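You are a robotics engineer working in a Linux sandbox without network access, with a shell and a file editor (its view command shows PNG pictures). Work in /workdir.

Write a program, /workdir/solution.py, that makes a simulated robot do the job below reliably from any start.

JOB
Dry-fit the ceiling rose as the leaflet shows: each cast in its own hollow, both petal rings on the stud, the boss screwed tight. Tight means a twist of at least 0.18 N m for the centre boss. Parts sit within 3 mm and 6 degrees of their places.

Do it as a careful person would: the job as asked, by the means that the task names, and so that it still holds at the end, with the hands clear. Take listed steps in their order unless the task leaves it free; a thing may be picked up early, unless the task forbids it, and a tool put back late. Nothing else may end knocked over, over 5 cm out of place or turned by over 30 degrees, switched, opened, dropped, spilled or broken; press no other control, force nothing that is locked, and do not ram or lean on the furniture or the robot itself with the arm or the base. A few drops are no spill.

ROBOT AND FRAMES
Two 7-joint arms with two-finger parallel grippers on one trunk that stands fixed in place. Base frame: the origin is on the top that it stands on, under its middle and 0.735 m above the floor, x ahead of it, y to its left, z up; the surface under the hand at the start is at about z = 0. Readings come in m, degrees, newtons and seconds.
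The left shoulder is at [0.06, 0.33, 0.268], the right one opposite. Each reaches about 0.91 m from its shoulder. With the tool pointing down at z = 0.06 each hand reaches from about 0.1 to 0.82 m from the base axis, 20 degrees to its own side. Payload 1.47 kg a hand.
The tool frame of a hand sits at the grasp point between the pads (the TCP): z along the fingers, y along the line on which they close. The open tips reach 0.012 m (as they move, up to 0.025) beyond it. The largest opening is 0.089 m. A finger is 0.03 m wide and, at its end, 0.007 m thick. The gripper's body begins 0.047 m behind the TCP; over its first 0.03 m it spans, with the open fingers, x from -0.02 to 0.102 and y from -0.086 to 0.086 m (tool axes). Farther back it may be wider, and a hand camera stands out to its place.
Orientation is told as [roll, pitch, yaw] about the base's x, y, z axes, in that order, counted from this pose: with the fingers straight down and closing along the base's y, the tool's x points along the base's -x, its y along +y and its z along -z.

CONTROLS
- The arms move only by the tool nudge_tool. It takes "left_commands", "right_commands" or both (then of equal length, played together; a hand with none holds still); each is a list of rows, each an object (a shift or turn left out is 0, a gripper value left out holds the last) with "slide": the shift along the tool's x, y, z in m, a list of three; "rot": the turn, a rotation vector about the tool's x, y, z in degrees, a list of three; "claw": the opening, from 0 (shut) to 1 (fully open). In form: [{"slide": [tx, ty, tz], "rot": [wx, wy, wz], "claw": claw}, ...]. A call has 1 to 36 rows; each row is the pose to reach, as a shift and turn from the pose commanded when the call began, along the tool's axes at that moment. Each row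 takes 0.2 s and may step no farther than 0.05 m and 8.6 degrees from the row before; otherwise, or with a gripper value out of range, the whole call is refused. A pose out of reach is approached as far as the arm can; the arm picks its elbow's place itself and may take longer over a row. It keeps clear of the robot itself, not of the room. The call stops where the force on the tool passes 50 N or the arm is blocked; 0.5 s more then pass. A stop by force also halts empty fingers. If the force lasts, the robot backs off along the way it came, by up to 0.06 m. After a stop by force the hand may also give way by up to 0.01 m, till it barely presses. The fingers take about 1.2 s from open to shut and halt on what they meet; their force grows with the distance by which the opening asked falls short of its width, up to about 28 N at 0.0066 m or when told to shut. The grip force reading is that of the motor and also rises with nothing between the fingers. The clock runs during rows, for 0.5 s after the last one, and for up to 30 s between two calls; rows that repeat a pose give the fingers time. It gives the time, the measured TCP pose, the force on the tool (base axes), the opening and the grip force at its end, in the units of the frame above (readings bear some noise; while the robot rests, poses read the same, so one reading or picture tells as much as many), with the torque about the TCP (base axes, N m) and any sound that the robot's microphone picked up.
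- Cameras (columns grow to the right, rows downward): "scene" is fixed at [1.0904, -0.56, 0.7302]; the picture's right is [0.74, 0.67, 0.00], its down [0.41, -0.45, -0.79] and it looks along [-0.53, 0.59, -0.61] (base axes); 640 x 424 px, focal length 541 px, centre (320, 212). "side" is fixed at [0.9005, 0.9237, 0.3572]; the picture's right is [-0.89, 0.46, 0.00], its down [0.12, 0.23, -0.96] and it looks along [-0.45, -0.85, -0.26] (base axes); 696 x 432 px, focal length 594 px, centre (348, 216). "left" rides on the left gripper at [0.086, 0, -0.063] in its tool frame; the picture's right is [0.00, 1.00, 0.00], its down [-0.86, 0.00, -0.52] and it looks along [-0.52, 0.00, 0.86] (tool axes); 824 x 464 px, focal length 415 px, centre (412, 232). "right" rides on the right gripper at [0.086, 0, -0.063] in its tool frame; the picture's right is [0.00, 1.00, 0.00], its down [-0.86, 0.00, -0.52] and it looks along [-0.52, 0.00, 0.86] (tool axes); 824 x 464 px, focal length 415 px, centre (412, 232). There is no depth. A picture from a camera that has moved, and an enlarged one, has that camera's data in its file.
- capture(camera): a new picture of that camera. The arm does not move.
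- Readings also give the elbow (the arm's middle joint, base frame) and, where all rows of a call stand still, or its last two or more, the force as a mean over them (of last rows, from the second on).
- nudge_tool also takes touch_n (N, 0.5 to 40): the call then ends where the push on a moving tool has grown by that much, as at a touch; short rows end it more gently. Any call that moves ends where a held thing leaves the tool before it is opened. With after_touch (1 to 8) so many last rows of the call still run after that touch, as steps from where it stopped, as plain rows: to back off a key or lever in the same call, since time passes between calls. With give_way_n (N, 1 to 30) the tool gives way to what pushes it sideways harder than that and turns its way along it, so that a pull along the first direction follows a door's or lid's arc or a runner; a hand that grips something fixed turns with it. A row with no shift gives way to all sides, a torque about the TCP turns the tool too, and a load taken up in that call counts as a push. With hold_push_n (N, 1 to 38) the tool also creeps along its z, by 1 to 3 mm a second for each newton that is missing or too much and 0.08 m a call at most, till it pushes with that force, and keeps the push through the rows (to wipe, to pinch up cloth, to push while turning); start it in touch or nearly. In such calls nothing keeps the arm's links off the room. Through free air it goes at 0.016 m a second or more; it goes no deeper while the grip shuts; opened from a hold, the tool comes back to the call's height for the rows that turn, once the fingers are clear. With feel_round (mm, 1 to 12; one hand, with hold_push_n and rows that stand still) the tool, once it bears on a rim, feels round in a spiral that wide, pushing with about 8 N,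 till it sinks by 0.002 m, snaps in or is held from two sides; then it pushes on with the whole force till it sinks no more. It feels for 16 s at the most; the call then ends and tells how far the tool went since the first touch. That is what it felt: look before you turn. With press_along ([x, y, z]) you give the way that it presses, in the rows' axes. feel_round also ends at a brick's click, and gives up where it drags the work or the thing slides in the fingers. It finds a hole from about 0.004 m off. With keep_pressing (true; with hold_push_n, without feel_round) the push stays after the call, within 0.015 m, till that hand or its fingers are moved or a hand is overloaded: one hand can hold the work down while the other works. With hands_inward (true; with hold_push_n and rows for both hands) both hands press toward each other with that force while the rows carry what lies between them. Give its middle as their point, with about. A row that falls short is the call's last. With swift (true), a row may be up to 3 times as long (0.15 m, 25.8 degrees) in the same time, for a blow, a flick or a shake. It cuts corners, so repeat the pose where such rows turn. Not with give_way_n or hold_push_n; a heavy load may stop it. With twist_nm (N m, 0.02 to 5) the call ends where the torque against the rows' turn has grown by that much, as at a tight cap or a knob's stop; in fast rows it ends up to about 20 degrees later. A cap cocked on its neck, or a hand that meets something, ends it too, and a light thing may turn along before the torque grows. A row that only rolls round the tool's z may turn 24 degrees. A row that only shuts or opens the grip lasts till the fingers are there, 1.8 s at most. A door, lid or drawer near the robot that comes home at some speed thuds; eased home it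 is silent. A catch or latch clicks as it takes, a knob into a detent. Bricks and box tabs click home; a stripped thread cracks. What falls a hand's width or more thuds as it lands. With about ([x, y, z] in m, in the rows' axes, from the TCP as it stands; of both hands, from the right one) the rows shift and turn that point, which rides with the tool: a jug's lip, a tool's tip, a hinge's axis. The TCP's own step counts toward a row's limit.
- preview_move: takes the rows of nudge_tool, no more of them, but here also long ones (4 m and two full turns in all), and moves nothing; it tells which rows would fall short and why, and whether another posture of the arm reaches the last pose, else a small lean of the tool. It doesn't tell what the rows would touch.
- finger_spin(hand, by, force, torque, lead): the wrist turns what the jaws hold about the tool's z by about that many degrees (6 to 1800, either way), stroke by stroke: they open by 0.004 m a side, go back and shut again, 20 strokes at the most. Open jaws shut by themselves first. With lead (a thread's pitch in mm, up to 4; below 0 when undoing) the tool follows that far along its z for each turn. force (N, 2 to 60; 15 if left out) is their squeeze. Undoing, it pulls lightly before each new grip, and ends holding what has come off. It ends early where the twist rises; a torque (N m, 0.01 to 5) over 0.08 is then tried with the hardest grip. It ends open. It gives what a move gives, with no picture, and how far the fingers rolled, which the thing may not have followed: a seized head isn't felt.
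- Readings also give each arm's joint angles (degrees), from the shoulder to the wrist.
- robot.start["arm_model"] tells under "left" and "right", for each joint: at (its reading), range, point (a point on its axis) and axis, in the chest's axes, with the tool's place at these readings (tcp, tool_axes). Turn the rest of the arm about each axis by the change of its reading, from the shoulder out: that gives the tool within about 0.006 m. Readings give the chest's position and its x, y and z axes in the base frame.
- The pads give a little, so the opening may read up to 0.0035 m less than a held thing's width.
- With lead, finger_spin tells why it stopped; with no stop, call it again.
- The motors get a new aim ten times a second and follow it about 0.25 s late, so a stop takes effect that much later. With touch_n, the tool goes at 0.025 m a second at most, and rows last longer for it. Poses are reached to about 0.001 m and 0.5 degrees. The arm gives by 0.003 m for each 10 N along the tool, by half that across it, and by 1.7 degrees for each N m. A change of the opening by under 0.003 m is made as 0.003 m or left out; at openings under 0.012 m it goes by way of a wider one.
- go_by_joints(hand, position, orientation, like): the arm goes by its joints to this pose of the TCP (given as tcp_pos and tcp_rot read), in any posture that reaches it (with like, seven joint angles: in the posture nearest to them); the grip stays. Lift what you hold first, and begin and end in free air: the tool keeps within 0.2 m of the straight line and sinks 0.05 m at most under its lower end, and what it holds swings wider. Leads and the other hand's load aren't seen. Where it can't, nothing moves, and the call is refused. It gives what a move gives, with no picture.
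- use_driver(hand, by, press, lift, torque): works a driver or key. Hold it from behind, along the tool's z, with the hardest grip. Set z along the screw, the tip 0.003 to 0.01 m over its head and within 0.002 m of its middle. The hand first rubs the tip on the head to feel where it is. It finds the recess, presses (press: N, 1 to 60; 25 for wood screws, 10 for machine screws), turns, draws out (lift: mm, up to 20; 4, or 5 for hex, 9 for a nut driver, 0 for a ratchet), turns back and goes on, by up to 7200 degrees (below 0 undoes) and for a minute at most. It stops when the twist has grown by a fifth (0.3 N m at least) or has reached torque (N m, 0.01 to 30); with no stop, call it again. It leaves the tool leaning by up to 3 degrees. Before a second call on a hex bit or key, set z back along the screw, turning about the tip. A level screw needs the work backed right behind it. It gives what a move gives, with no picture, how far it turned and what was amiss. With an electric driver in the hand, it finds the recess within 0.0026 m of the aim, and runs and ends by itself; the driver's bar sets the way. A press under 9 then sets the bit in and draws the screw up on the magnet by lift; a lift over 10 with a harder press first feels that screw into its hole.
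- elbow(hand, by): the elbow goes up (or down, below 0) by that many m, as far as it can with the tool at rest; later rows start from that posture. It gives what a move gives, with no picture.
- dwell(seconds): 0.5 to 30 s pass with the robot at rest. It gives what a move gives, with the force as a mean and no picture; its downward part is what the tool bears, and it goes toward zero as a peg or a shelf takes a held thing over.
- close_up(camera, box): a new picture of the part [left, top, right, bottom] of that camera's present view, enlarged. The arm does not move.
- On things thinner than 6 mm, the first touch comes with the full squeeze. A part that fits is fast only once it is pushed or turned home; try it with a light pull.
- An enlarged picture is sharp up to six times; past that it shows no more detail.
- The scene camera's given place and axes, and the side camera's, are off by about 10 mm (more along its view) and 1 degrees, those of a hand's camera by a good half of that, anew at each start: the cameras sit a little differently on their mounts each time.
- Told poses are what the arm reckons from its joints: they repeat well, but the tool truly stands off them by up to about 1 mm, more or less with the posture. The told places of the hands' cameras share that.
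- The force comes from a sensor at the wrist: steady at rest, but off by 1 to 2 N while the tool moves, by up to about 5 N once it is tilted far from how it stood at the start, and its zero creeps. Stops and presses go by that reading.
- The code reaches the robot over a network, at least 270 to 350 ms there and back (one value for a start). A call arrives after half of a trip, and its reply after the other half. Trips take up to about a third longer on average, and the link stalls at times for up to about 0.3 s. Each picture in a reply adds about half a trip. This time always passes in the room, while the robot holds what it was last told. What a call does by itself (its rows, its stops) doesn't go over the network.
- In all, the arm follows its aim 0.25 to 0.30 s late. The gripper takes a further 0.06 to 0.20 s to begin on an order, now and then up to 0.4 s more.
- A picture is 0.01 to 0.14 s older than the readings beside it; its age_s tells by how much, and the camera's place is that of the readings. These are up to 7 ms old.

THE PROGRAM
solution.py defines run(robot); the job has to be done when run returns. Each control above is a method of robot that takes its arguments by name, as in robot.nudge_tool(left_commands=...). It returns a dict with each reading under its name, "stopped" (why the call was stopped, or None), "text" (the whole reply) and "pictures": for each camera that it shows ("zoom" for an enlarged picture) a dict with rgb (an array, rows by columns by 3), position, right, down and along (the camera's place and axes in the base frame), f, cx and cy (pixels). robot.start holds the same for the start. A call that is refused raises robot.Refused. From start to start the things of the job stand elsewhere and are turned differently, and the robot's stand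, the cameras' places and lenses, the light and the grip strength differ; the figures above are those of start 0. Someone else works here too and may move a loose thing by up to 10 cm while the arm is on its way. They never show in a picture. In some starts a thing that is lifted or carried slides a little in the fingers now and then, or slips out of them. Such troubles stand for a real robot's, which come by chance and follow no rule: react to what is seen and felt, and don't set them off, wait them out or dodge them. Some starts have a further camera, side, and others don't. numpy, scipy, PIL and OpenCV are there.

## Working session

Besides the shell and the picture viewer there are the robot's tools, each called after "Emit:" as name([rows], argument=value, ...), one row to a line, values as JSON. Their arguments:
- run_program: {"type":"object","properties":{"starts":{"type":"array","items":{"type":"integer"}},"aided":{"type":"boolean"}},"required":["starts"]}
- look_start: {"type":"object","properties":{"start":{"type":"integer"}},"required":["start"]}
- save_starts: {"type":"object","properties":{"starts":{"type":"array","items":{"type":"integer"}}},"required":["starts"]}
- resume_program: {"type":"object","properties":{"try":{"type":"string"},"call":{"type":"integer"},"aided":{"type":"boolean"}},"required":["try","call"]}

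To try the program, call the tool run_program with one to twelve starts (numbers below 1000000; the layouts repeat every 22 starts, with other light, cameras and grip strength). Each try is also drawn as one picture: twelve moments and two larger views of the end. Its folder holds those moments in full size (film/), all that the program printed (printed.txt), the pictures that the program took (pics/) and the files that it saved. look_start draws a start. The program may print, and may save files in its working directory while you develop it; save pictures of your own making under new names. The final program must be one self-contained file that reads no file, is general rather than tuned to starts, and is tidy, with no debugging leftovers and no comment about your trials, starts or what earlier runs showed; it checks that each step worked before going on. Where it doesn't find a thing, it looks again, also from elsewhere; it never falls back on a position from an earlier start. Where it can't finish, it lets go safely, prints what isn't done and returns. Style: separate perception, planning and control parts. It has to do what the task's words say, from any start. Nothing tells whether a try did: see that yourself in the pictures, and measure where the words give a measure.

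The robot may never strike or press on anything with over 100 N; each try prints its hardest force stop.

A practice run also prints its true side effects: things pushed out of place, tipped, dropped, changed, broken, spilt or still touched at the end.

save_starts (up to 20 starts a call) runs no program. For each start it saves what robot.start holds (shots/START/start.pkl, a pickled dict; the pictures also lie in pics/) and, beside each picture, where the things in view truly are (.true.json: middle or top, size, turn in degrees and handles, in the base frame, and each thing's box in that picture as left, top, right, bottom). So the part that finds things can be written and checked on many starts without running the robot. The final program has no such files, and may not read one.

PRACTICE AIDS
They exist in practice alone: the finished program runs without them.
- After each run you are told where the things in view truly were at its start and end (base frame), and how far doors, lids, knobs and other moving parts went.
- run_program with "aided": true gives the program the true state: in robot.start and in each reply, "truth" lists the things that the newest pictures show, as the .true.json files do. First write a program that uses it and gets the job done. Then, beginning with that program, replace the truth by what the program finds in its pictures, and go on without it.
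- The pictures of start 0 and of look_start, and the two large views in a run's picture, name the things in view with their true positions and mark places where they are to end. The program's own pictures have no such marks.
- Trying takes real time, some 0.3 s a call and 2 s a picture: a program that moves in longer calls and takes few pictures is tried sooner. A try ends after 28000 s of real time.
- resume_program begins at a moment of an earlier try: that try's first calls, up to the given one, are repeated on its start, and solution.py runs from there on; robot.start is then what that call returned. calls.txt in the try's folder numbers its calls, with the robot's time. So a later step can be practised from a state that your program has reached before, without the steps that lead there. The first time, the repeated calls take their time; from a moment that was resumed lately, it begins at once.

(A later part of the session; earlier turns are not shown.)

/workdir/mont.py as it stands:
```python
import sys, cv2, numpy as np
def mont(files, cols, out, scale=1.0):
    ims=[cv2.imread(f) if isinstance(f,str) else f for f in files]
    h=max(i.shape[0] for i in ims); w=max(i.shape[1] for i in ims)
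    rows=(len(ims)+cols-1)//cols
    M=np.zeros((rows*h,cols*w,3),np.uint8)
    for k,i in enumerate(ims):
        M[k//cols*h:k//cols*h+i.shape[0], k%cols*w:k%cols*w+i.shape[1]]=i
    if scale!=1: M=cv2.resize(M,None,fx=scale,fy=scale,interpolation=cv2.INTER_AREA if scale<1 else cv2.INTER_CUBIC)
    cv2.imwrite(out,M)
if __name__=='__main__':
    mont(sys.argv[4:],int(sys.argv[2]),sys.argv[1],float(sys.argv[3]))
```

```bash
cd /workdir && ls && ls runs | tail -12 && ./lg 031_start28 'plate fit\|HOVER\|BETWEEN\|CHECK\|DOWN\|HOME\|REVIEW\|SEEN\|TRUE\|SPIN\|STRAY' 220 | head -80
```

```text
__pycache__
build.py
dev
lg
lst.py
mont.py
ortho.py
pics
runs
shots
solution.py
src
start0
view
030_start26
030_start29
030_start31
030_start32
031_start22
031_start24
031_start27
031_start28
031_start30
031_start33
031_start34
031_start35
[ 201] SURVEY 19 19 [([0.62, -0.01], 0.1), ([0.58, 0.03], 0.08), ([0.77, -0.16], 0.06)]
[ 201] PLAN broad leaf [0.4501 0.047  0.019 ] tilt 0 sc 0.65 right tilts 0 0 seat 1 open 0.058
[ 212] PLAN broad leaf [0.4484 0.0476 0.019 ] tilt 0 sc 0.58 right tilts 0 0 seat 1 open 0.058
[ 225] PLAN broad leaf [0.3182 0.0225 0.019 ] tilt 0 sc 0.60 right tilts 0 0 seat 2 open 0.058
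[ 227] PLAN broad leaf [0.3176 0.0227 0.019 ] tilt 0 sc 0.63 right tilts 0 0 seat 2 open 0.058
[ 236] CHAOS drop broad leaf [ 0.3798 -0.1522  0.0822] r 0.155
[ 236] HITCH Hitch('the broad leaf slipped out of the fingers')
[ 240] PLAN broad leaf [ 0.3626 -0.0471  0.019 ] tilt 0 sc 0.59 right tilts 0 0 seat 2 open 0.089
[ 242] PLAN broad leaf [ 0.3617 -0.0474  0.019 ] tilt 0 sc 0.57 right tilts 0 0 seat 2 open 0.089
[ 257] FELT short 0.2 lateral [ 0.4098 -0.2545]
[ 260] PLAN broad leaf [0.3958 0.1006 0.019 ] tilt 0 sc 0.58 right tilts 0 0 seat 3 open 0.058
[ 263] PLAN broad leaf [0.3953 0.1006 0.019 ] tilt 0 sc 0.67 right tilts 0 0 seat 3 open 0.058
[ 272] CHAOS drop broad leaf [0.4594 0.0352 0.0856] r 0.236
[ 272] HITCH Hitch('the broad leaf slipped out of the fingers')
[ 276] PLAN broad leaf [0.4546 0.0249 0.019 ] tilt 0 sc 0.65 right tilts 0 0 seat 3 open 0.058
[ 279] PLAN broad leaf [0.4545 0.0243 0.019 ] tilt 0 sc 0.60 right tilts 0 0 seat 3 open 0.058
[ 296] FELT short 0.7 lateral [0.1776 0.473 ]
[ 302] PLAN broad leaf [ 0.3406 -0.1121  0.0196] tilt 177 sc 0.69 right tilts 57 30 seat None open 0.089
[ 311] PLAN broad leaf [ 0.3413 -0.1117  0.0206] tilt 179 sc 0.96 right tilts 61 30 seat None open 0.089
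[ 332] PLAN broad leaf [ 0.3482 -0.0505  0.0303] tilt 83 sc 0.49 right tilts 10 60 seat None open 0.089
[ 335] PLAN broad leaf [ 0.3499 -0.05    0.0295] tilt 93 sc 0.75 right tilts 33 30 seat None open 0.089
[ 339] PLAN broad leaf [ 0.3501 -0.0492  0.0302] tilt 90 sc 0.55 right tilts 30 30 seat None open 0.089
[ 345]    REFUSED go_by_joints right go_by_joints was refused: it found no way there; nothing moved [ 44.  25.   0. 109.  -1.  76.  -1.]
[ 346]    REFUSED go_by_joints right go_by_joints was refused: it found no way there; nothing moved [ 63.  16. -18. 123.   6.  55.  -7.]
[ 347]    REFUSED go_by_joints right go_by_joints was refused: it found no way there; nothing moved [ 83.  10. -35. 137.  15.  30. -13.]
[ 358] PLAN broad leaf [ 0.3573 -0.0462  0.019 ] tilt 0 sc 0.66 right tilts 0 0 seat 0 open 0.058
[ 362] PLAN broad leaf [ 0.3575 -0.0461  0.019 ] tilt 0 sc 0.71 right tilts 0 0 seat 0 open 0.058
[ 376] PLAN slim leaf [0.2813 0.0732 0.0192] tilt 0 sc 0.69 right tilts 0 0 seat 0 open 0.037
[ 378] PLAN slim leaf [0.2807 0.0735 0.0192] tilt 0 sc 0.73 right tilts 0 0 seat 0 open 0.037
[ 385] CHAOS drop slim leaf [0.3365 0.045  0.0797] r 0.305
[ 385] HITCH Hitch('the slim leaf slipped out of the fingers')
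[ 389] PLAN slim leaf [0.3388 0.2384 0.0192] tilt 0 sc 0.69 right tilts 0 0 seat 0 open 0.037
[ 392] PLAN slim leaf [0.3399 0.2377 0.0192] tilt 0 sc 0.82 right tilts 0 0 seat 0 open 0.037
[ 407] PLAN slim leaf [0.3363 0.0435 0.0192] tilt 0 sc 0.63 right tilts 0 0 seat 1 open 0.037
[ 413] PLAN slim leaf [0.3358 0.0438 0.0192] tilt 0 sc 0.73 right tilts 0 0 seat 1 open 0.037
[ 425] PLAN slim leaf [0.352  0.1441 0.0192] tilt 0 sc 0.62 right tilts 0 0 seat 2 open 0.037
[ 428] PLAN slim leaf [0.3516 0.1443 0.0192] tilt 0 sc 0.77 right tilts 0 0 seat 2 open 0.037
[ 444] FELT short 0.4 lateral [ 0.4243 -0.0855]
[ 447] SEARCH slim leaf 1
[ 462] PLAN slim leaf [ 0.1155 -0.039   0.012 ] tilt 79 sc 0.66 left tilts 0 0 seat None open 0.039
[ 468] SEARCH slim leaf 2
[ 544] SURVEY 18 18 [([0.12, -0.04], 0.2), ([0.12, -0.04], 0.18), ([0.12, -0.04], 0.17)]
[ 557] SURVEY 19 19 [([0.47, 0.15], 0.14), ([0.67, -0.08], 0.09), ([-0.01, -0.03], 0.13)]
[ 558] SEARCH slim leaf 3
[ 578] SEARCH slim leaf 4
[ 658] SURVEY 19 19 [([0.4, 0.2], 0.1), ([-0.02, 0.02], 0.15), ([-0.02, -0.03], 0.13)]
[ 659] SEARCH slim leaf 5
[ 692] SEARCH slim leaf 6
[ 753] SURVEY 17 19 [([0.92, -0.42], 0.29), ([0.92, -0.42], 0.23), ([0.12, -0.04], 0.23)]
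[ 762] SURVEY 18 20 [([0.12, -0.04], 0.23), ([0.12, -0.04], 0.2), ([0.12, -0.04], 0.16)]
[ 769] SURVEY 19 20 [([0.0, -0.02], 0.12), ([-0.01, 0.04], 0.12), ([0.08, -0.28], 0.11)]
[ 769] SEARCH slim leaf 7
[ 782] PLAN slim leaf [0.456  0.3704 0.0102] tilt 0 sc 0.46 left tilts 30 30 seat 3 open 0.037
[ 798] SEARCH slim leaf 8
[ 854] SURVEY 19 20 [([-0.01, 0.04], 0.12), ([0.01, -0.02], 0.11), ([0.08, -0.28], 0.11)]
[ 860] PLAN slim leaf [ 0.1162 -0.039   0.0116] tilt 81 sc 0.50 left tilts 0 0 seat None open 0.039
[ 872] SEARCH slim leaf 9
[ 894] SEARCH slim leaf 10
[ 967] SURVEY 18 20 [([0.12, -0.04], 0.24), ([0.12, -0.04], 0.2), ([0.12, -0.04], 0.16)]
[ 979] SURVEY 19 21 [([-0.01, 0.04], 0.12), ([0.0, -0.02], 0.12), ([0.08, -0.28], 0.09)]
[ 987] SEARCH slim leaf 11
[1035] SEARCH slim leaf 12
[1088] SURVEY 19 20 [([0.01, -0.02], 0.11), ([-0.01, 0.04], 0.11), ([0.08, -0.28], 0.1)]
[1093] PLAN slim leaf [ 0.1165 -0.0388  0.0116] tilt 81 sc 0.50 right tilts 0 0 seat None open 0.038
[1102] SEARCH slim leaf 13
[1117] SEARCH slim leaf 14
[1182] SURVEY 17 19 [([0.92, -0.42], 0.31), ([0.12, -0.04], 0.24), ([0.92, -0.42], 0.23)]
[1198] SURVEY 18 20 [([0.12, -0.04], 0.24), ([0.12, -0.04], 0.2), ([0.12, -0.04], 0.17)]
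[1207] SURVEY 19 20 [([0.01, -0.02], 0.11), ([-0.01, 0.04], 0.11), ([0.08, -0.28], 0.11)]
[1208] SEARCH slim leaf 15
[1229] SEARCH slim leaf 16
[1284] SURVEY 18 19 [([0.92, -0.42], 0.29), ([0.92, -0.42], 0.24), ([0.89, -0.46], 0.19)]
[1297] SURVEY 19 20 [([-0.01, 0.04], 0.12), ([0.0, -0.02], 0.12), ([0.08, -0.28], 0.1)]
```

```bash
cd /workdir && cat src/h_grasps.py 2>/dev/null || ls src
```

```text
# ======================================================================================
# Planning: how to hold a part, and where to take it
# ======================================================================================

APPROACH = 0.07       # the hand comes in, and leaves, so far along its fingers
LIFT = 0.035          # a part is raised so far, and hovers so far over where it goes
RELEASE_SPARE = 8 * MM
SKEWS = (0, 20, -20, 35, -35, 50, -50)
UPRIGHT, SIDEWAYS, AS_IT_LIES = range(3)  # how a part is set down on the mat


def backed(tools, distance):
    return tools @ make_pose(-distance * EZ)


def tool_tilt(tools):
    return angle_between(tools[..., :3, 2], -EZ)


def entry_depth(shape):
    """How far a part goes down from where it enters its hollow, or meets the stud, to its seat."""
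    return STUD_HEIGHT - SEATS[shape][0, 2, 3] if on_stud(shape) else HOLLOW_DEPTH


def hover_height(shape):
    return max(LIFT, entry_depth(shape) + 15 * MM)


@dataclass
class Grips:
    """Ways to hold a part: the tool's poses in the part's frame, the widths there, and their costs."""
    poses: np.ndarray
    widths: np.ndarray
    costs: np.ndarray

    def __getitem__(self, k):
        return Grips(self.poses[k], self.widths[k], self.costs[k])


@functools.cache
def all_grips(shape):
    """The pads lie on the part's walls along a grip line. The hand may be pitched about that line, set
    aside along the pads, and take more or less of the wall than the part's seat just leaves free."""
    free = shape.wall - 2 * MM - (0.2 * (shape.wall - 6 * MM) if on_stud(shape) else HOLLOW_DEPTH)
    lines = shape.grip_lines or [(np.zeros(3), way, 2 * shape.high[0]) for way in range(0, 180, 15)]
    pitches = [0, *np.outer([10, 20, *range(30, 180, 15)], [1, -1]).ravel()]
    wall = np.arange(0.25 * MM, shape.wall, 0.5 * MM) - shape.wall + free / 2
    rows = []
    for pitch, aside, more in itertools.product(pitches, np.array([0, 11, -11]) * MM, np.array([0, -1, -2, 3.5]) * MM):
        pitched = turn(EY, pitch) @ TOOL_DOWN
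        on_pad = (np.abs(aside + wall * pitched[2, 0]) < 15 * MM) & (wall * pitched[2, 2] < free / 2 + more)
        if on_pad.sum() * 0.5 * MM < 4 * MM or (abs(pitch) > 40 and more < 0):
            continue
        for (point, way, width), flip in itertools.product(lines, (-90, 90)):
            rotation = turn(EZ, way + flip) @ pitched
            place = point + (shape.wall - free / 2) * EZ + rotation @ (-aside, 0, free / 2 + more - fingertip(width))
            cost = 40 * abs(aside) + max(50 * more, -200 * more) + 12 * abs(point[1]) + (width > 3 * shape.high[1])
            rows.append((make_pose(place, rotation), width, cost))
    grips = Grips(*map(np.array, zip(*rows)))
    return grips[box_gap(grips.poses, HAND_BOXES, shape.shell, 0.01) >= 0.01]


def pinches(part):
    """Grips from straight above on a part as it lies, in the ways in which the jaws come to rest on it."""
    ways = np.arange(0, 180, 6)
    points = (apply(part.pose, part.shape.points) - part.middle) @ turn(EZ, ways)
    across = np.where(np.abs(points[..., 1]) < 15 * MM, points[..., 0], np.nan)
    low, high = np.nanmin(across, 1), np.nanmax(across, 1)
    widths, rows = high - low, []
    for k in np.flatnonzero((widths <= np.roll(widths, 1)) & (widths <= np.roll(widths, -1))):
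        centre = part.middle + turn(EZ, ways[k]) @ EX * (low[k] + high[k]) / 2
        for flip, aside, depth in itertools.product((-90, 90), np.array([0, 11, -11]) * MM, (4 * MM, MM)):
            rotation = turn(EZ, ways[k] + flip) @ TOOL_DOWN
            tool = make_pose(centre + rotation @ (-aside, 0, depth - fingertip(widths[k])), rotation)
            rows.append((inverse(part.pose) @ tool, widths[k], 40 * (abs(aside) + widths[k]) - 200 * depth))
    return Grips(*map(np.array, zip(*rows)))


def lowest_of_hand(tools, widths):
    corners = np.array([[box_corners(*box) for box in hand_boxes(width)] for width in np.unique(widths)])
    own = corners.reshape(len(corners), -1, 3)[np.unique(widths, return_inverse=True)[1]]
    return apply(tools, own)[..., 2].min(-1)


def hand_costs(bench, tools, widths, spare, parts, least=1.4 * MM):
    """The cost of coming close to things on the way in and as the fingers move; infinite at a touch."""
    costs = np.zeros(len(tools))
    for width, (back, gape) in itertools.product(
            np.unique(widths), [(0, 0), (0, spare), (0.015, spare), (0.04, spare), (APPROACH, spare)]):
        k = np.flatnonzero((widths == width) & np.isfinite(costs))
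        if len(k):
            ground, things = hand_gaps(bench, backed(tools[k], back), min(width + gape, FULL_OPENING), parts, 8 * MM)
            touch = np.minimum(ground, things) < least
            costs[k] = np.where(touch, np.inf, np.maximum(costs[k], (8 * MM - things) / (4 * MM)))
    return costs


def arm_costs(reach, tools, costs, rise):
    """Add the cost of the arm's posture. Also give its joints when backed off, and when raised."""
    costs, (drawn_back, raised) = np.array(costs), np.zeros((2, len(tools), 7))
    k = np.flatnonzero(np.isfinite(costs))
    joints, found = reach.postures(tools[k])
    costs[k], k, joints = np.where(found, costs[k], np.inf), k[found], joints[found]
    if len(k):
        for store, poses in ((drawn_back, backed(tools[k], APPROACH)), (raised, shifted(tools[k], rise * EZ))):
            store[k], solved = solve_joints(reach.hand, poses, near=joints)
            costs[k[~solved | (reach.arm_room(store[k]) < -MM)]] = np.inf
        cramped = (12 - np.minimum(joints - JOINT_LOW, JOINT_HIGH - joints).min(1)).clip(0) / 10
        costs[k] += np.abs(joints[:, 2]) / 80 + cramped + (20 - np.abs(joints[:, 5])).clip(0) / 10
    return costs, drawn_back, raised


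def picking_tools(part, grips, skew):
    """The tool's poses in these grips. With a skew the fingers come down askew and turn
    the part into the grip as they close; a border that leans they also set level."""
    if not skew:
        return part.pose @ grips
    tools = (levelled(part.pose, part.pose[2, 3]) if part.shape is BORDER else part.pose) @ grips
    tips = make_pose(backed(tools, -0.02)[..., :3, 3])
    return tips @ flat_pose(0, 0, 0, skew) @ inverse(tips) @ tools


def release_attitudes(part, grips, way):
    """Stacks of attitudes, one for each grip, in which the part might be let go."""
    if way == AS_IT_LIES:
        return [np.tile(part.pose[:3, :3], (len(grips.poses), 1, 1))]
    leans = [90, -90] if way == SIDEWAYS else [0, 15, -15, 30, -30, 45, -45, 60, -60]
    return [Rotation.from_rotvec(grips.poses[:, :3, 1] * np.radians(lean)).as_matrix() for lean in leans]


def settles_upright(shape, rotations):
    """Whether a part that is let go in these attitudes tips back onto its bottom."""
    toes = (shape.corners - shape.middle)[(rotations[:, 2] @ shape.corners.T).argmin(1)]
    toward_lean = np.sum((rotations @ toes[..., None])[:, :2, 0] * unit(rotations[:, :2, 2]), 1)
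    return (toward_lean > 3 * MM) | (rotations[:, 2, 2] > 0.99)


@dataclass
class Pick:
    """A grip, the opening to come in with and the posture to come in from."""
    hand: str
    grip: np.ndarray
    width: float
    opening: float
    joints: np.ndarray
    skew: float = 0

    def tool(self, part):
        return picking_tools(part, self.grip, self.skew)


@dataclass
class Drop:
    """Where a part is let go, in which seat if any, and the posture that holds it above there."""
    pose: np.ndarray
    seat: int
    joints: np.ndarray


class Transfers:
    """Plans how an arm takes a part to a seat, or else to a better place on the mat."""

    def __init__(self, bench, reaches, failed=()):
        """Failed are the tool's poses in grips that have not worked."""
        self.bench, self.reaches, self.failed = bench, reaches, failed

    def picks(self, reach, part, grips, skew=0):
        """The grips by which the arm can take the part, cheapest first, and the picks for them."""
        tools, others = picking_tools(part, grips.poses, skew), self.bench.others(part)
        usable = tool_tilt(tools) < 62
        grips, tools = grips[usable], tools[usable]
        spares = np.full(len(tools), (16 + abs(skew)) * MM)
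        costs = hand_costs(self.bench, tools, grips.widths, (16 + abs(skew)) * MM, others)
        if skew:
            costs += hand_costs(self.bench, tools, grips.widths + spares, 0, [part], 3 * MM)
        tight = np.flatnonzero((costs > 0.7) & (skew == 0))
        narrow = hand_costs(self.bench, tools[tight], grips.widths[tight], 8 * MM, others) + 0.7
        spares[tight[narrow < costs[tight]]], costs[tight] = 8 * MM, np.minimum(narrow, costs[tight])
        costs += grips.costs + tool_tilt(tools) / 30
        for failed in self.failed:
            costs += 2 * close_poses(tools, failed, 0.02, 12)
        costs, joints, _ = arm_costs(reach, tools, costs, LIFT)
        costs += travel(reach.joints, joints) / 400
        costs -= close_poses(backed(tools, APPROACH), tool_pose(reach.hand, reach.joints), 0.01, 7)
        openings = np.minimum(grips.widths + spares, FULL_OPENING)
        order = np.argsort(costs)[:np.isfinite(costs).sum()]
        return (replace(grips, costs=costs)[order],
                [Pick(reach.hand, grips.poses[k], grips.widths[k], openings[k], joints[k], skew) for k in order])

    def seatings(self, reach, shape, grips, others, start_joints, least=1.4 * MM):
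        """The cheapest way to a free seat, as cost, number of the grip and drop."""
        box = np.array([[shape.low, shape.high]])
        loose = [apply(other.pose, other.shape.shell) for other in others if other.seat is None]
        turns = flat_pose(0, 0, 0, np.linspace(0, 360, shape.likenesses, endpoint=False))
        goals = [(seat, self.bench.seat_pose(shape, seat) @ turned) for seat in self.bench.free_seats(shape) for turned in turns]
        seats, poses = map(np.array, zip(*goals))
        blocked = box_gap(poses, box, np.vstack([np.zeros((0, 3)), *loose]), MM) < 0
        k, goal = (index.ravel() for index in np.indices((len(grips.costs), len(goals))))
        tools = poses[goal] @ grips.poses[k]
        near = [other for other in others if self.bench.over_plate(other.middle, 0.15)]
        costs = hand_costs(self.bench, tools, grips.widths[k], RELEASE_SPARE, near, least) + np.where(blocked[goal], np.inf, 0)
        costs, _, joints = arm_costs(reach, tools, costs + grips.costs[k] + tool_tilt(tools) / 15, hover_height(shape))
        costs += travel(start_joints[k], joints) / 200
        best = costs.argmin()
        return costs[best], k[best], Drop(poses[goal[best]], seats[goal[best]], joints[best])

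    def to_seat(self, part):
        """The best pick and drop that seat the part at one go, or None."""
        grips = all_grips(part.shape)
        pitch = tool_tilt(grips.poses)
        floor = lowest_of_hand(grips.poses, grips.widths)
        plain = (pitch < 1) & (np.abs(floor - floor[0]) < 0.1 * MM)
        pitched = (pitch > 1) & (pitch < (21 if on_stud(part.shape) else 31))
        best = (np.inf, None)
        for tier in (plain, pitched & (floor > floor[0] - 0.55 * MM)):
            for reach in self.reaches if best[0] > 2 and tier.any() else ():
                options, picks = self.picks(reach, part, grips[tier])
                if picks:
                    starts = np.array([pick.joints for pick in picks])
                    cost, k, drop = self.seatings(reach, part.shape, options[:60], self.bench.others(part), starts)
                    if cost < best[0]:
                        best = cost, (picks[k], drop)
        return best[1]

    def free_places(self, part, others):
        """Level poses for the part on the mat or on the table at its ends, and their costs: far or cramped ones cost more."""
        bench, shape = self.bench, part.shape
        x, y = np.arange(-5, 6) * 0.028, np.arange(-20, 21) * 0.028
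        poses = bench.mat @ flat_pose(*map(np.ravel, np.meshgrid(x, y, 0, np.arange(0, 360, 30))))
        corners = apply(poses, box_corners(shape.low, shape.high)[::2])
        beside = ~bench.over_mat(corners, 0.015).any(1)
        poses[beside, 2, 3] = 0
        inside = apply(inverse(bench.mat), corners)[..., 0].max(1) < MAT_SIZE[0] / 2 - 0.025
        poses = poses[(bench.over_mat(corners, -0.01).all(1) | beside) & inside & ~bench.over_plate(poses[:, :3, 3])]
        points = np.vstack([apply(bench.plate, PLATE_RIM.points) - 0.01 * EZ, clutter(bench, others)])
        gaps = box_gap(poses, np.array([[shape.low, shape.high]]), points, 0.03)
        detour = np.linalg.norm(poses[:, None, :3, 3] - [bench.plate[:3, 3], part.middle], axis=-1) @ [4, 2]
        costs = np.where(gaps > 0.012, detour + (0.03 - gaps) * 150, np.inf)
        best = np.argsort(costs)[:1000]
        return poses[best], costs[best]

    def rests(self, reach, part, grips, others, way=UPRIGHT):
        """Ways to set the part down, cheap ones first, as the grip's number, the drop and the part at rest."""
        shape, options = part.shape, []
        for rotations in release_attitudes(part, grips, way):
            tools = make_pose(rotation=rotations) @ grips.poses
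            heights = np.maximum(-shape.lowest(rotations), 2 * MM - lowest_of_hand(tools, grips.widths))
            fall = heights + (rotations[:, 2] @ shape.middle - shape.middle[2] if way == UPRIGHT else shape.lowest(rotations))
            costs = grips.costs + fall / (3 * MM) + tool_tilt(tools) / 30
            usable = (fall < 25 * MM) & (tool_tilt(tools) < 62) & (settles_upright(shape, rotations) | (way != UPRIGHT))
            usable &= shape.lowest(rotations) + shape.lowest(-rotations) > -0.06  # never on end
            options += [(costs[k], k, make_pose(heights[k] * EZ, rotations[k])) for k in np.flatnonzero(usable)]
        places, place_costs = self.free_places(part, others)
        for _, k, attitude in sorted(options, key=lambda option: option[0])[:8 if way == UPRIGHT else 3]:
            tools = places @ attitude @ grips.poses[k]
            costs = hand_costs(self.bench, tools, np.full(len(tools), grips.widths[k]), RELEASE_SPARE, others)
            costs, _, joints = arm_costs(reach, tools, costs + place_costs, LIFT)
            costs += np.linalg.norm(rotation_vector(places[:, :3, :3] @ attitude[:3, :3] @ part.pose[:3, :3].T), axis=1) / 6
            for _ in range(4):
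                n = costs.argmin()
                if np.isfinite(costs[n]):
                    drop = Drop(places[n] @ attitude, None, joints[n])
                    yield k, drop, Part(shape, places[n] if way == UPRIGHT or tilt_of(attitude) < 45 else drop.pose)
                    costs[close_poses(places, places[n], 0.1, 70)] = np.inf

    def to_mat(self, part, ways=3):
        """A pick and a drop that bring the part to where it can be seated from. Failing that, a part that
        is upside down is laid on its side, and one that is hemmed in is moved into the open as it lies."""
        others, tilt = self.bench.others(part), tilt_of(part.pose)
        kinds = [(UPRIGHT, skew) for skew in (SKEWS if tilt < 45 and not part.shape.is_round else [0])]
        kinds += [(SIDEWAYS, 0)] * bool(tilt > 100 and part.shape.wall > 0.01) + [(AS_IT_LIES, skew) for skew in SKEWS]
        for way, skew in (kind for kind in kinds if kind[0] < ways):
            grips = pinches(part) if way == AS_IT_LIES else all_grips(part.shape)
            options = [(reach, *self.picks(reach, part, grips, skew)) for reach in self.reaches]
            for reach, grips, picks in sorted(options, key=lambda option: option[1].costs.min(initial=np.inf)):
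                for k, drop, at_rest in self.rests(reach, part, grips, others, way) if picks else ():
                    afterwards = Transfers(replace(self.bench, parts=[*others, at_rest]), self.reaches)
                    if afterwards.to_seat(at_rest) or afterwards.to_mat(at_rest, way):
                        return picks[k], drop
                if picks and way == AS_IT_LIES:
                    return None
        return None


def screwing_pose(boss, yaw):
    """The tool's pose with the fingers round the boss, straight above the stud."""
    return make_pose(boss[:3, 3] + all_grips(BOSS).poses[0, 2, 3] * EZ, turn(EZ, yaw) @ TOOL_DOWN)


def screwing_posture(reach, boss):
    """The posture over the boss to screw it from, and the room that the elbow has to swing meanwhile."""
    tool, swivels = screwing_pose(boss, 0)[None], range(-40, 41, 10)
    postures, solved = map(np.concatenate, zip(*(solve_joints(reach.hand, tool, swivel) for swivel in swivels)))
    postures[:, 6] = 0
    free = solved & (postures[:, 0] > reach.turning_range[0]) & (postures[:, 0] < reach.turning_range[1])
    middle = postures[len(postures) // 2]
    over = solve_joints(reach.hand, backed(tool_pose(reach.hand, middle), APPROACH)[None], near=middle)[0][0]
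    return over, np.mean(free & (reach.arm_room(postures) >= 0))
```

```bash
cd /workdir && awk '/^\[ 44[0-9]\]|^\[ 46[0-9]\]|^\[ 45[0-9]\]/' runs/031_start28/log.txt | cut -c1-260; cat dev/t55.py; cat dev/lib.py
```

```text
[ 440]    #224 nudge r 1.9s [6, 16, 0, 127, 1, 37, -86] [0.5322, -0.2757, 0.059] op 0.0208 27.7 F [-0.2, 1.0, 0.6] {'right_commands': (12, [-0.0001, 0.0, 0.011], None), 'touch_n': 4} stopped in row 5 (right hand): the force on the tool changed by as much as wa
[ 440] DOWN short 6.0 lateral [0.4412 0.3034]
[ 444]    #225 nudge r 4.1s [6, 17, 0, 127, 1, 36, -86] [0.5318, -0.2757, 0.0534] op 0.0208 27.8 F [-3.4, 1.3, 3.5] {'right_commands': (16, 0, None), 'hold_push_n': 4, 'press_along': [-0.005632826173834898, 0.0019380794755045495, 0.9999822574012213]} 
[ 444] FELT short 0.4 lateral [ 0.4243 -0.0855]
[ 445]    #226 nudge r 2.0s [6, 17, 0, 127, 1, 36, -86] [0.5318, -0.2757, 0.0534] op 0.0297 0.0 F [0.0, 0.5, 0.0] {'right_commands': (1, 0, np.float64(0.3269447576099211))} 
[ 446]    #227 nudge r 1.7s [6, 9, 0, 125, 1, 46, -86] [0.5319, -0.2757, 0.1221] op 0.0297 0.0 F [-0.3, 0.8, -0.1] {'right_commands': (4, [0.0, -0.0, -0.07], None)} 
[ 446]    #228 view 69 right
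[ 446] plate fit 0.77 170
[ 446] HOME slim leaf 2 False [ 0.4 -1.4 -0.1 -0.  -0.  -0.2] sc 0.74 n 62 misfit 1.5
[ 446] CHECK 228
[ 447] SEARCH slim leaf 1
[ 448]    #229 nudge r 3.3s [6, 9, 0, 125, 1, 46, -86] [0.5319, -0.2757, 0.1217] op 0.0888 0.1 F [-0.2, 0.8, -0.1] {'right_commands': (1, 0, 1.0)} 
[ 449]    #230 go_by r 2.3s [15, -3, 17, 142, 39, 81, -149] [0.2052, -0.0703, 0.1497] op 0.0888 0.2 F [-0.5, 0.1, 0.9] dq [-17.  -0.  17.] err [0.1 0.5 1. ] 
[ 449]    #231 view 70 right
[ 451]    #232 go_by r 4.2s [80, -21, 2, 148, 1, 53, -19] [0.1089, 0.0086, 0.1708] op 0.0888 0.1 F [-0.2, 1.0, 0.2] dq [-2.  0.  2.] err [ 0.3 -0.1  0.3] 
[ 452]    #233 view 71 right
[ 454]    #234 go_by r 4.6s [33, -24, 3, 146, -50, 44, 88] [0.4531, -0.1625, 0.2573] op 0.0888 0.0 F [-0.4, 1.3, -0.4] dq [-3. -0.  3.] err [ 0.3 -0.4  0.5] 
[ 454]    #235 view 72 right
[ 455]    #236 go_by r 2.5s [8, -8, 0, 121, 0, 67, 128] [0.4861, -0.2676, 0.2551] op 0.0888 0.0 F [0.5, 1.0, 0.6] dq [-0.  0.  0.] err [ 0.6 -0.   0.9] 
[ 456]    #237 view 73 right
[ 458]    #238 go_by r 5.3s [21, 12, 4, 98, -1, 70, -54] [0.5457, -0.1023, 0.2544] op 0.0888 0.0 F [0.3, 0.8, -0.1] dq [-4.  0.  4.] err [0.1 0.  0.2] 
[ 458]    #239 view 74 right
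[ 458] plate fit 0.75 394
[ 458] plate fit 0.75 394
[ 459] plate fit 0.70 351
[ 459] plate fit 0.71 353
[ 459] REVIEW slim leaf 3 False [-0.9  0.5 -0.2  0.  -0.   1.6] sc 0.07 n 32 misfit 1.6
[ 459] REVIEW broad leaf 1 True [0.  0.4 0.3 0.1 0.1 0.1] sc 0.78 n 241 misfit 0.5
[ 459] REVIEW broad leaf 2 True [ 0.5 -0.3  0.4 -0.2  0.  -0.7] sc 0.81 n 240 misfit 1.1
[ 459] REVIEW broad leaf 3 True [ 0.5 -0.   0.3 -0.2 -0.5 -0.1] sc 0.75 n 228 misfit 0.8
[ 459] REVIEW broad leaf 0 True [-0.4 -0.1  0.3  0.1 -0.4  0.5] sc 0.79 n 235 misfit 0.8
[ 459] REVIEW slim leaf 0 True [ 0.2  0.1  0.1  0.1 -0.1 -0.7] sc 0.89 n 178 misfit 0.5
[ 459] REVIEW slim leaf 1 True [-0.4 -0.4  0.3 -0.1  0.   0.1] sc 0.81 n 174 misfit 0.7
[ 459] REVIEW slim leaf 2 True [ 0.5 -0.6  0.2 -0.1 -0.1 -0.2] sc 0.87 n 168 misfit 0.8
[ 460] CHECK 239
[ 462] PLAN slim leaf [ 0.1155 -0.039   0.012 ] tilt 79 sc 0.66 left tilts 0 0 seat None open 0.039
[ 464]    #240 nudge l 5.9s [-24, -25, -1, 106, 0, 98, 1] [0.359, 0.4693, 0.4379] op 0.0389 0.1 F [-0.6, -0.1, 0.1] {'left_commands': (1, 0, np.float64(0.43808456211920727))} 
[ 465]    #241 go_by r 2.3s [-24, -24, -1, 106, 0, 99, 0] [0.3592, -0.4692, 0.4385] op 0.0888 0.0 F [-0.2, 0.9, 0.1] dq [ 1. -0. -1.] err [0.1 0.3 0.5] 
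[ 466]    #242 go_by l 2.6s [52, -10, 2, 135, 0, 56, 20] [0.2942, 0.0036, 0.1895] op 0.0389 0.0 F [-0.5, -0.5, 0.2] dq [-2.  0.  2.] err [-0.4  0.2  0.2] 
[ 466]    #243 go_by l 1.6s [77, -5, 4, 145, 0, 40, 26] [0.1225, -0.0473, 0.106] op 0.0389 0.1 F [-0.7, -0.3, 0.1] dq [-4. -0.  4.] err [ 0.1  0.3 -0.3] 
[ 467]    #244 view 75 left
[ 467] SEEN [ 0.0011 -0.     -0.0012] tilt 87.1 sc 0.59
[ 468] SEARCH slim leaf 2
exec(open('/workdir/dev/lib.py').read())
def log(*a): pass
def reaches(B):
    P={h:Reach(B,h,np.array([0,0,0,90,0,90,0.]),np.array([0,-30,0,60,0,90,0.])).parked() for h in HANDS}
    return [Reach(B,h,P[h],P[other_hand(h)]) for h in HANDS]
def chain(B,p,verbose=True):
    R=reaches(B); out=[]
    for step in range(4):
        t=time.time(); T=Transfers(B,R); plan=T.to_seat(p) or T.to_mat(p)
        if not plan: out.append('NONE %.0fs'%(time.time()-t)); break
        pick,drop=plan; out.append('%s w%.0f sk%d t%.0f/%.0f ->%s lean %.0f %.0fs'%(pick.hand[0],pick.width*1e3,pick.skew,tool_tilt(pick.tool(p)),tool_tilt(drop.pose@pick.grip),drop.seat,tilt_of(drop.pose),time.time()-t))
        if drop.seat is not None: break
        up=settles_upright(p.shape,drop.pose[None,:3,:3])[0] and tilt_of(drop.pose)<65
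        q=Part(p.shape,levelled(drop.pose,MAT_TOP) if up else drop.pose); B=replace(B,parts=B.others(p)+[q]); p=q
    return out
if __name__=='__main__':
  for run,ks in (('030_start25',[187]),('030_start26',[105]),('030_start31',[177,191,217])):
    for k in ks:
        B=bench_at(run,k); p=max(B.loose(B.next_shape()),key=lambda p:p.score); print(run,k,p.shape.name,round(tilt_of(p.pose)),chain(B,p))
import sys, glob, pickle, time, json
sys.path.insert(0,'/workdir'); sys.path.insert(0,'/workdir/dev')
for _f in sorted(glob.glob('/workdir/src/[a-z]_*.py')): exec(compile(open(_f).read(),_f,'exec'))
from mont import mont
np.set_printoptions(precision=4,suppress=True,linewidth=170)
def start(s): return pickle.load(open(f'/workdir/shots/{s}/start.pkl','rb'))
def canvas(v,g=0.7): return np.ascontiguousarray((255*(v.levels[0][...,::-1].clip(0,255)/255.)**g).astype('u1'))
def draw(im,v,shape,pose,col=None,k=1,off=(0,0),r=1):
    e=shape.edges(pose,v.eye); P=apply(pose,e.points); uv=v.project(P)[0]; ok=v.shows(P)
    for u,c,t in zip(uv[ok],e.contrast[ok],e.trust[ok]):
        cc=col or ((0,255,0) if abs(c)>.3 and t==1 else (0,255,255) if abs(c)>.3 else (255,0,255))
        cv2.circle(im,tuple(np.round(((u-off+.5)*k-.5)*16).astype(int)),int(r*16),cc,-1,cv2.LINE_AA,4)
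    return im
def crop(v,shape,pose,size=300,half=None,dr=True):
    c,d=v.project(apply(pose,shape.middle[None])); c=c[0]; h=(half or shape.radius*1.25)*v.f/d[0]
    k=size/2/h; off=c-h
    M=np.array([[k,0,(-off[0]+.5)*k-.5],[0,k,(-off[1]+.5)*k-.5]])
    im=cv2.warpAffine(canvas(v),M,(size,size),flags=cv2.INTER_CUBIC)
    return draw(im,v,shape,pose,k=k,off=off,r=0.8) if dr else im
def label(im,t,y=14): cv2.putText(im,t,(3,y),0,0.45,(0,255,255),1,cv2.LINE_AA); return im
BYNAME={s.name:s for s in SEATS}
def load(run):
    d=pickle.load(open((glob.glob(f'/workdir/runs/{run}/dump.pkl') or glob.glob(f'/workdir/runs/{run}*/dump.pkl'))[0],'rb')); b=d['bench']
    d['B']=Bench(b['plate'],b['mat'],b['leaflet'],0.003,[Part(BYNAME[n],p,sc,se) for n,p,sc,se in b['parts']]); return d
def getview(d,k):
    s=d['shots'][k]; p=dict(s['picture']); p['rgb']=cv2.imdecode(p['png'],1)
    v=View(p,d['mount'].get(s.get('cam'),np.eye(4)),s['tool'],s['opening']); v.id=k; return v
def survey_run(s): return '010_start11/' if s==11 else (f'011_start{s}/' if 1<=s<=10 else f'012_start{s}/')
def loads(s):
    d=pickle.load(open(f'/workdir/runs/{survey_run(s)}dump.pkl','rb')); b=d['bench']
    d['B']=Bench(b['plate'],b['mat'],b['leaflet'],0.003,[]); d['views']=[getview(d,k) for k in d['survey']]; return d
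def truth(s):
    out={}
    for f in sorted(glob.glob(f'/workdir/shots/{s}/pics/*.true.json')):
        for t in json.load(open(f))['things']: out[(t['name'],tuple(t['centre']))]=t
    return list(out.values())
def true_middle(p):
    return apply(p.pose,p.shape.middle[None])[0]
def compare(parts,T):
    rows=[]; used=set()
    for t in T:
        c=np.array(t['centre']); k=min(range(len(parts)),key=lambda k:np.linalg.norm(parts[k].middle-c)); p=parts[k]; e=(p.middle-c)*1000
        if np.linalg.norm(e)>15: rows.append(f"MISSING {t['name']} {c} tilt {t['tilt']}"); continue
        used.add(k); dy=0 if p.shape.is_round else (yaw_of(p.pose)-t['yaw']+180)%360-180; dt=tilt_of(p.pose)-t['tilt']
        if not t['name'].startswith(p.shape.name) or np.abs(e).max()>2.5 or abs(dy)>4 or abs(dt)>5 or p.score<.6:
            rows.append(f"{t['name']} {c} tilt {t['tilt']} -> {p.shape.name} sc {p.score:.2f} e {np.round(e,1)} dyaw {dy:.0f} dtilt {dt:.0f}")
    rows.append(' | '.join(f"{p.shape.name[:5]} {np.round(p.middle,3)} t{tilt_of(p.pose):.0f} sc {p.score:.2f}" for k,p in sorted(enumerate(parts),key=lambda x:x[1].shape.name) if k not in used))
    return rows
def loadp(s):
    d=loads(s); m,ps=pickle.load(open(f'/workdir/view/parts{s}.pkl','rb')); d['B'].mat=m; d['B'].parts=[Part(BYNAME[n],p,sc) for n,p,sc in ps]; return d
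def nearest(B,xy): return min(B.parts,key=lambda p:np.linalg.norm(p.middle[:2]-xy))
def log(*a): print('  ',*a)
def tw(a,b): return np.round(twist_between(a,b,a[:3,3])*[1e3,1e3,1e3,57.3,57.3,57.3],1)
def bench_at(run,k):
    C=pickle.load(open((glob.glob(f'/workdir/runs/{run}/checks.pkl') or glob.glob(f'/workdir/runs/{run}*/checks.pkl'))[0],'rb')); c=C[k]
    return Bench(c['plate'],c['mat'],c['leaflet'],0.003,[Part(BYNAME[n],p,sc,se) for n,p,sc,se in c['parts']])
```

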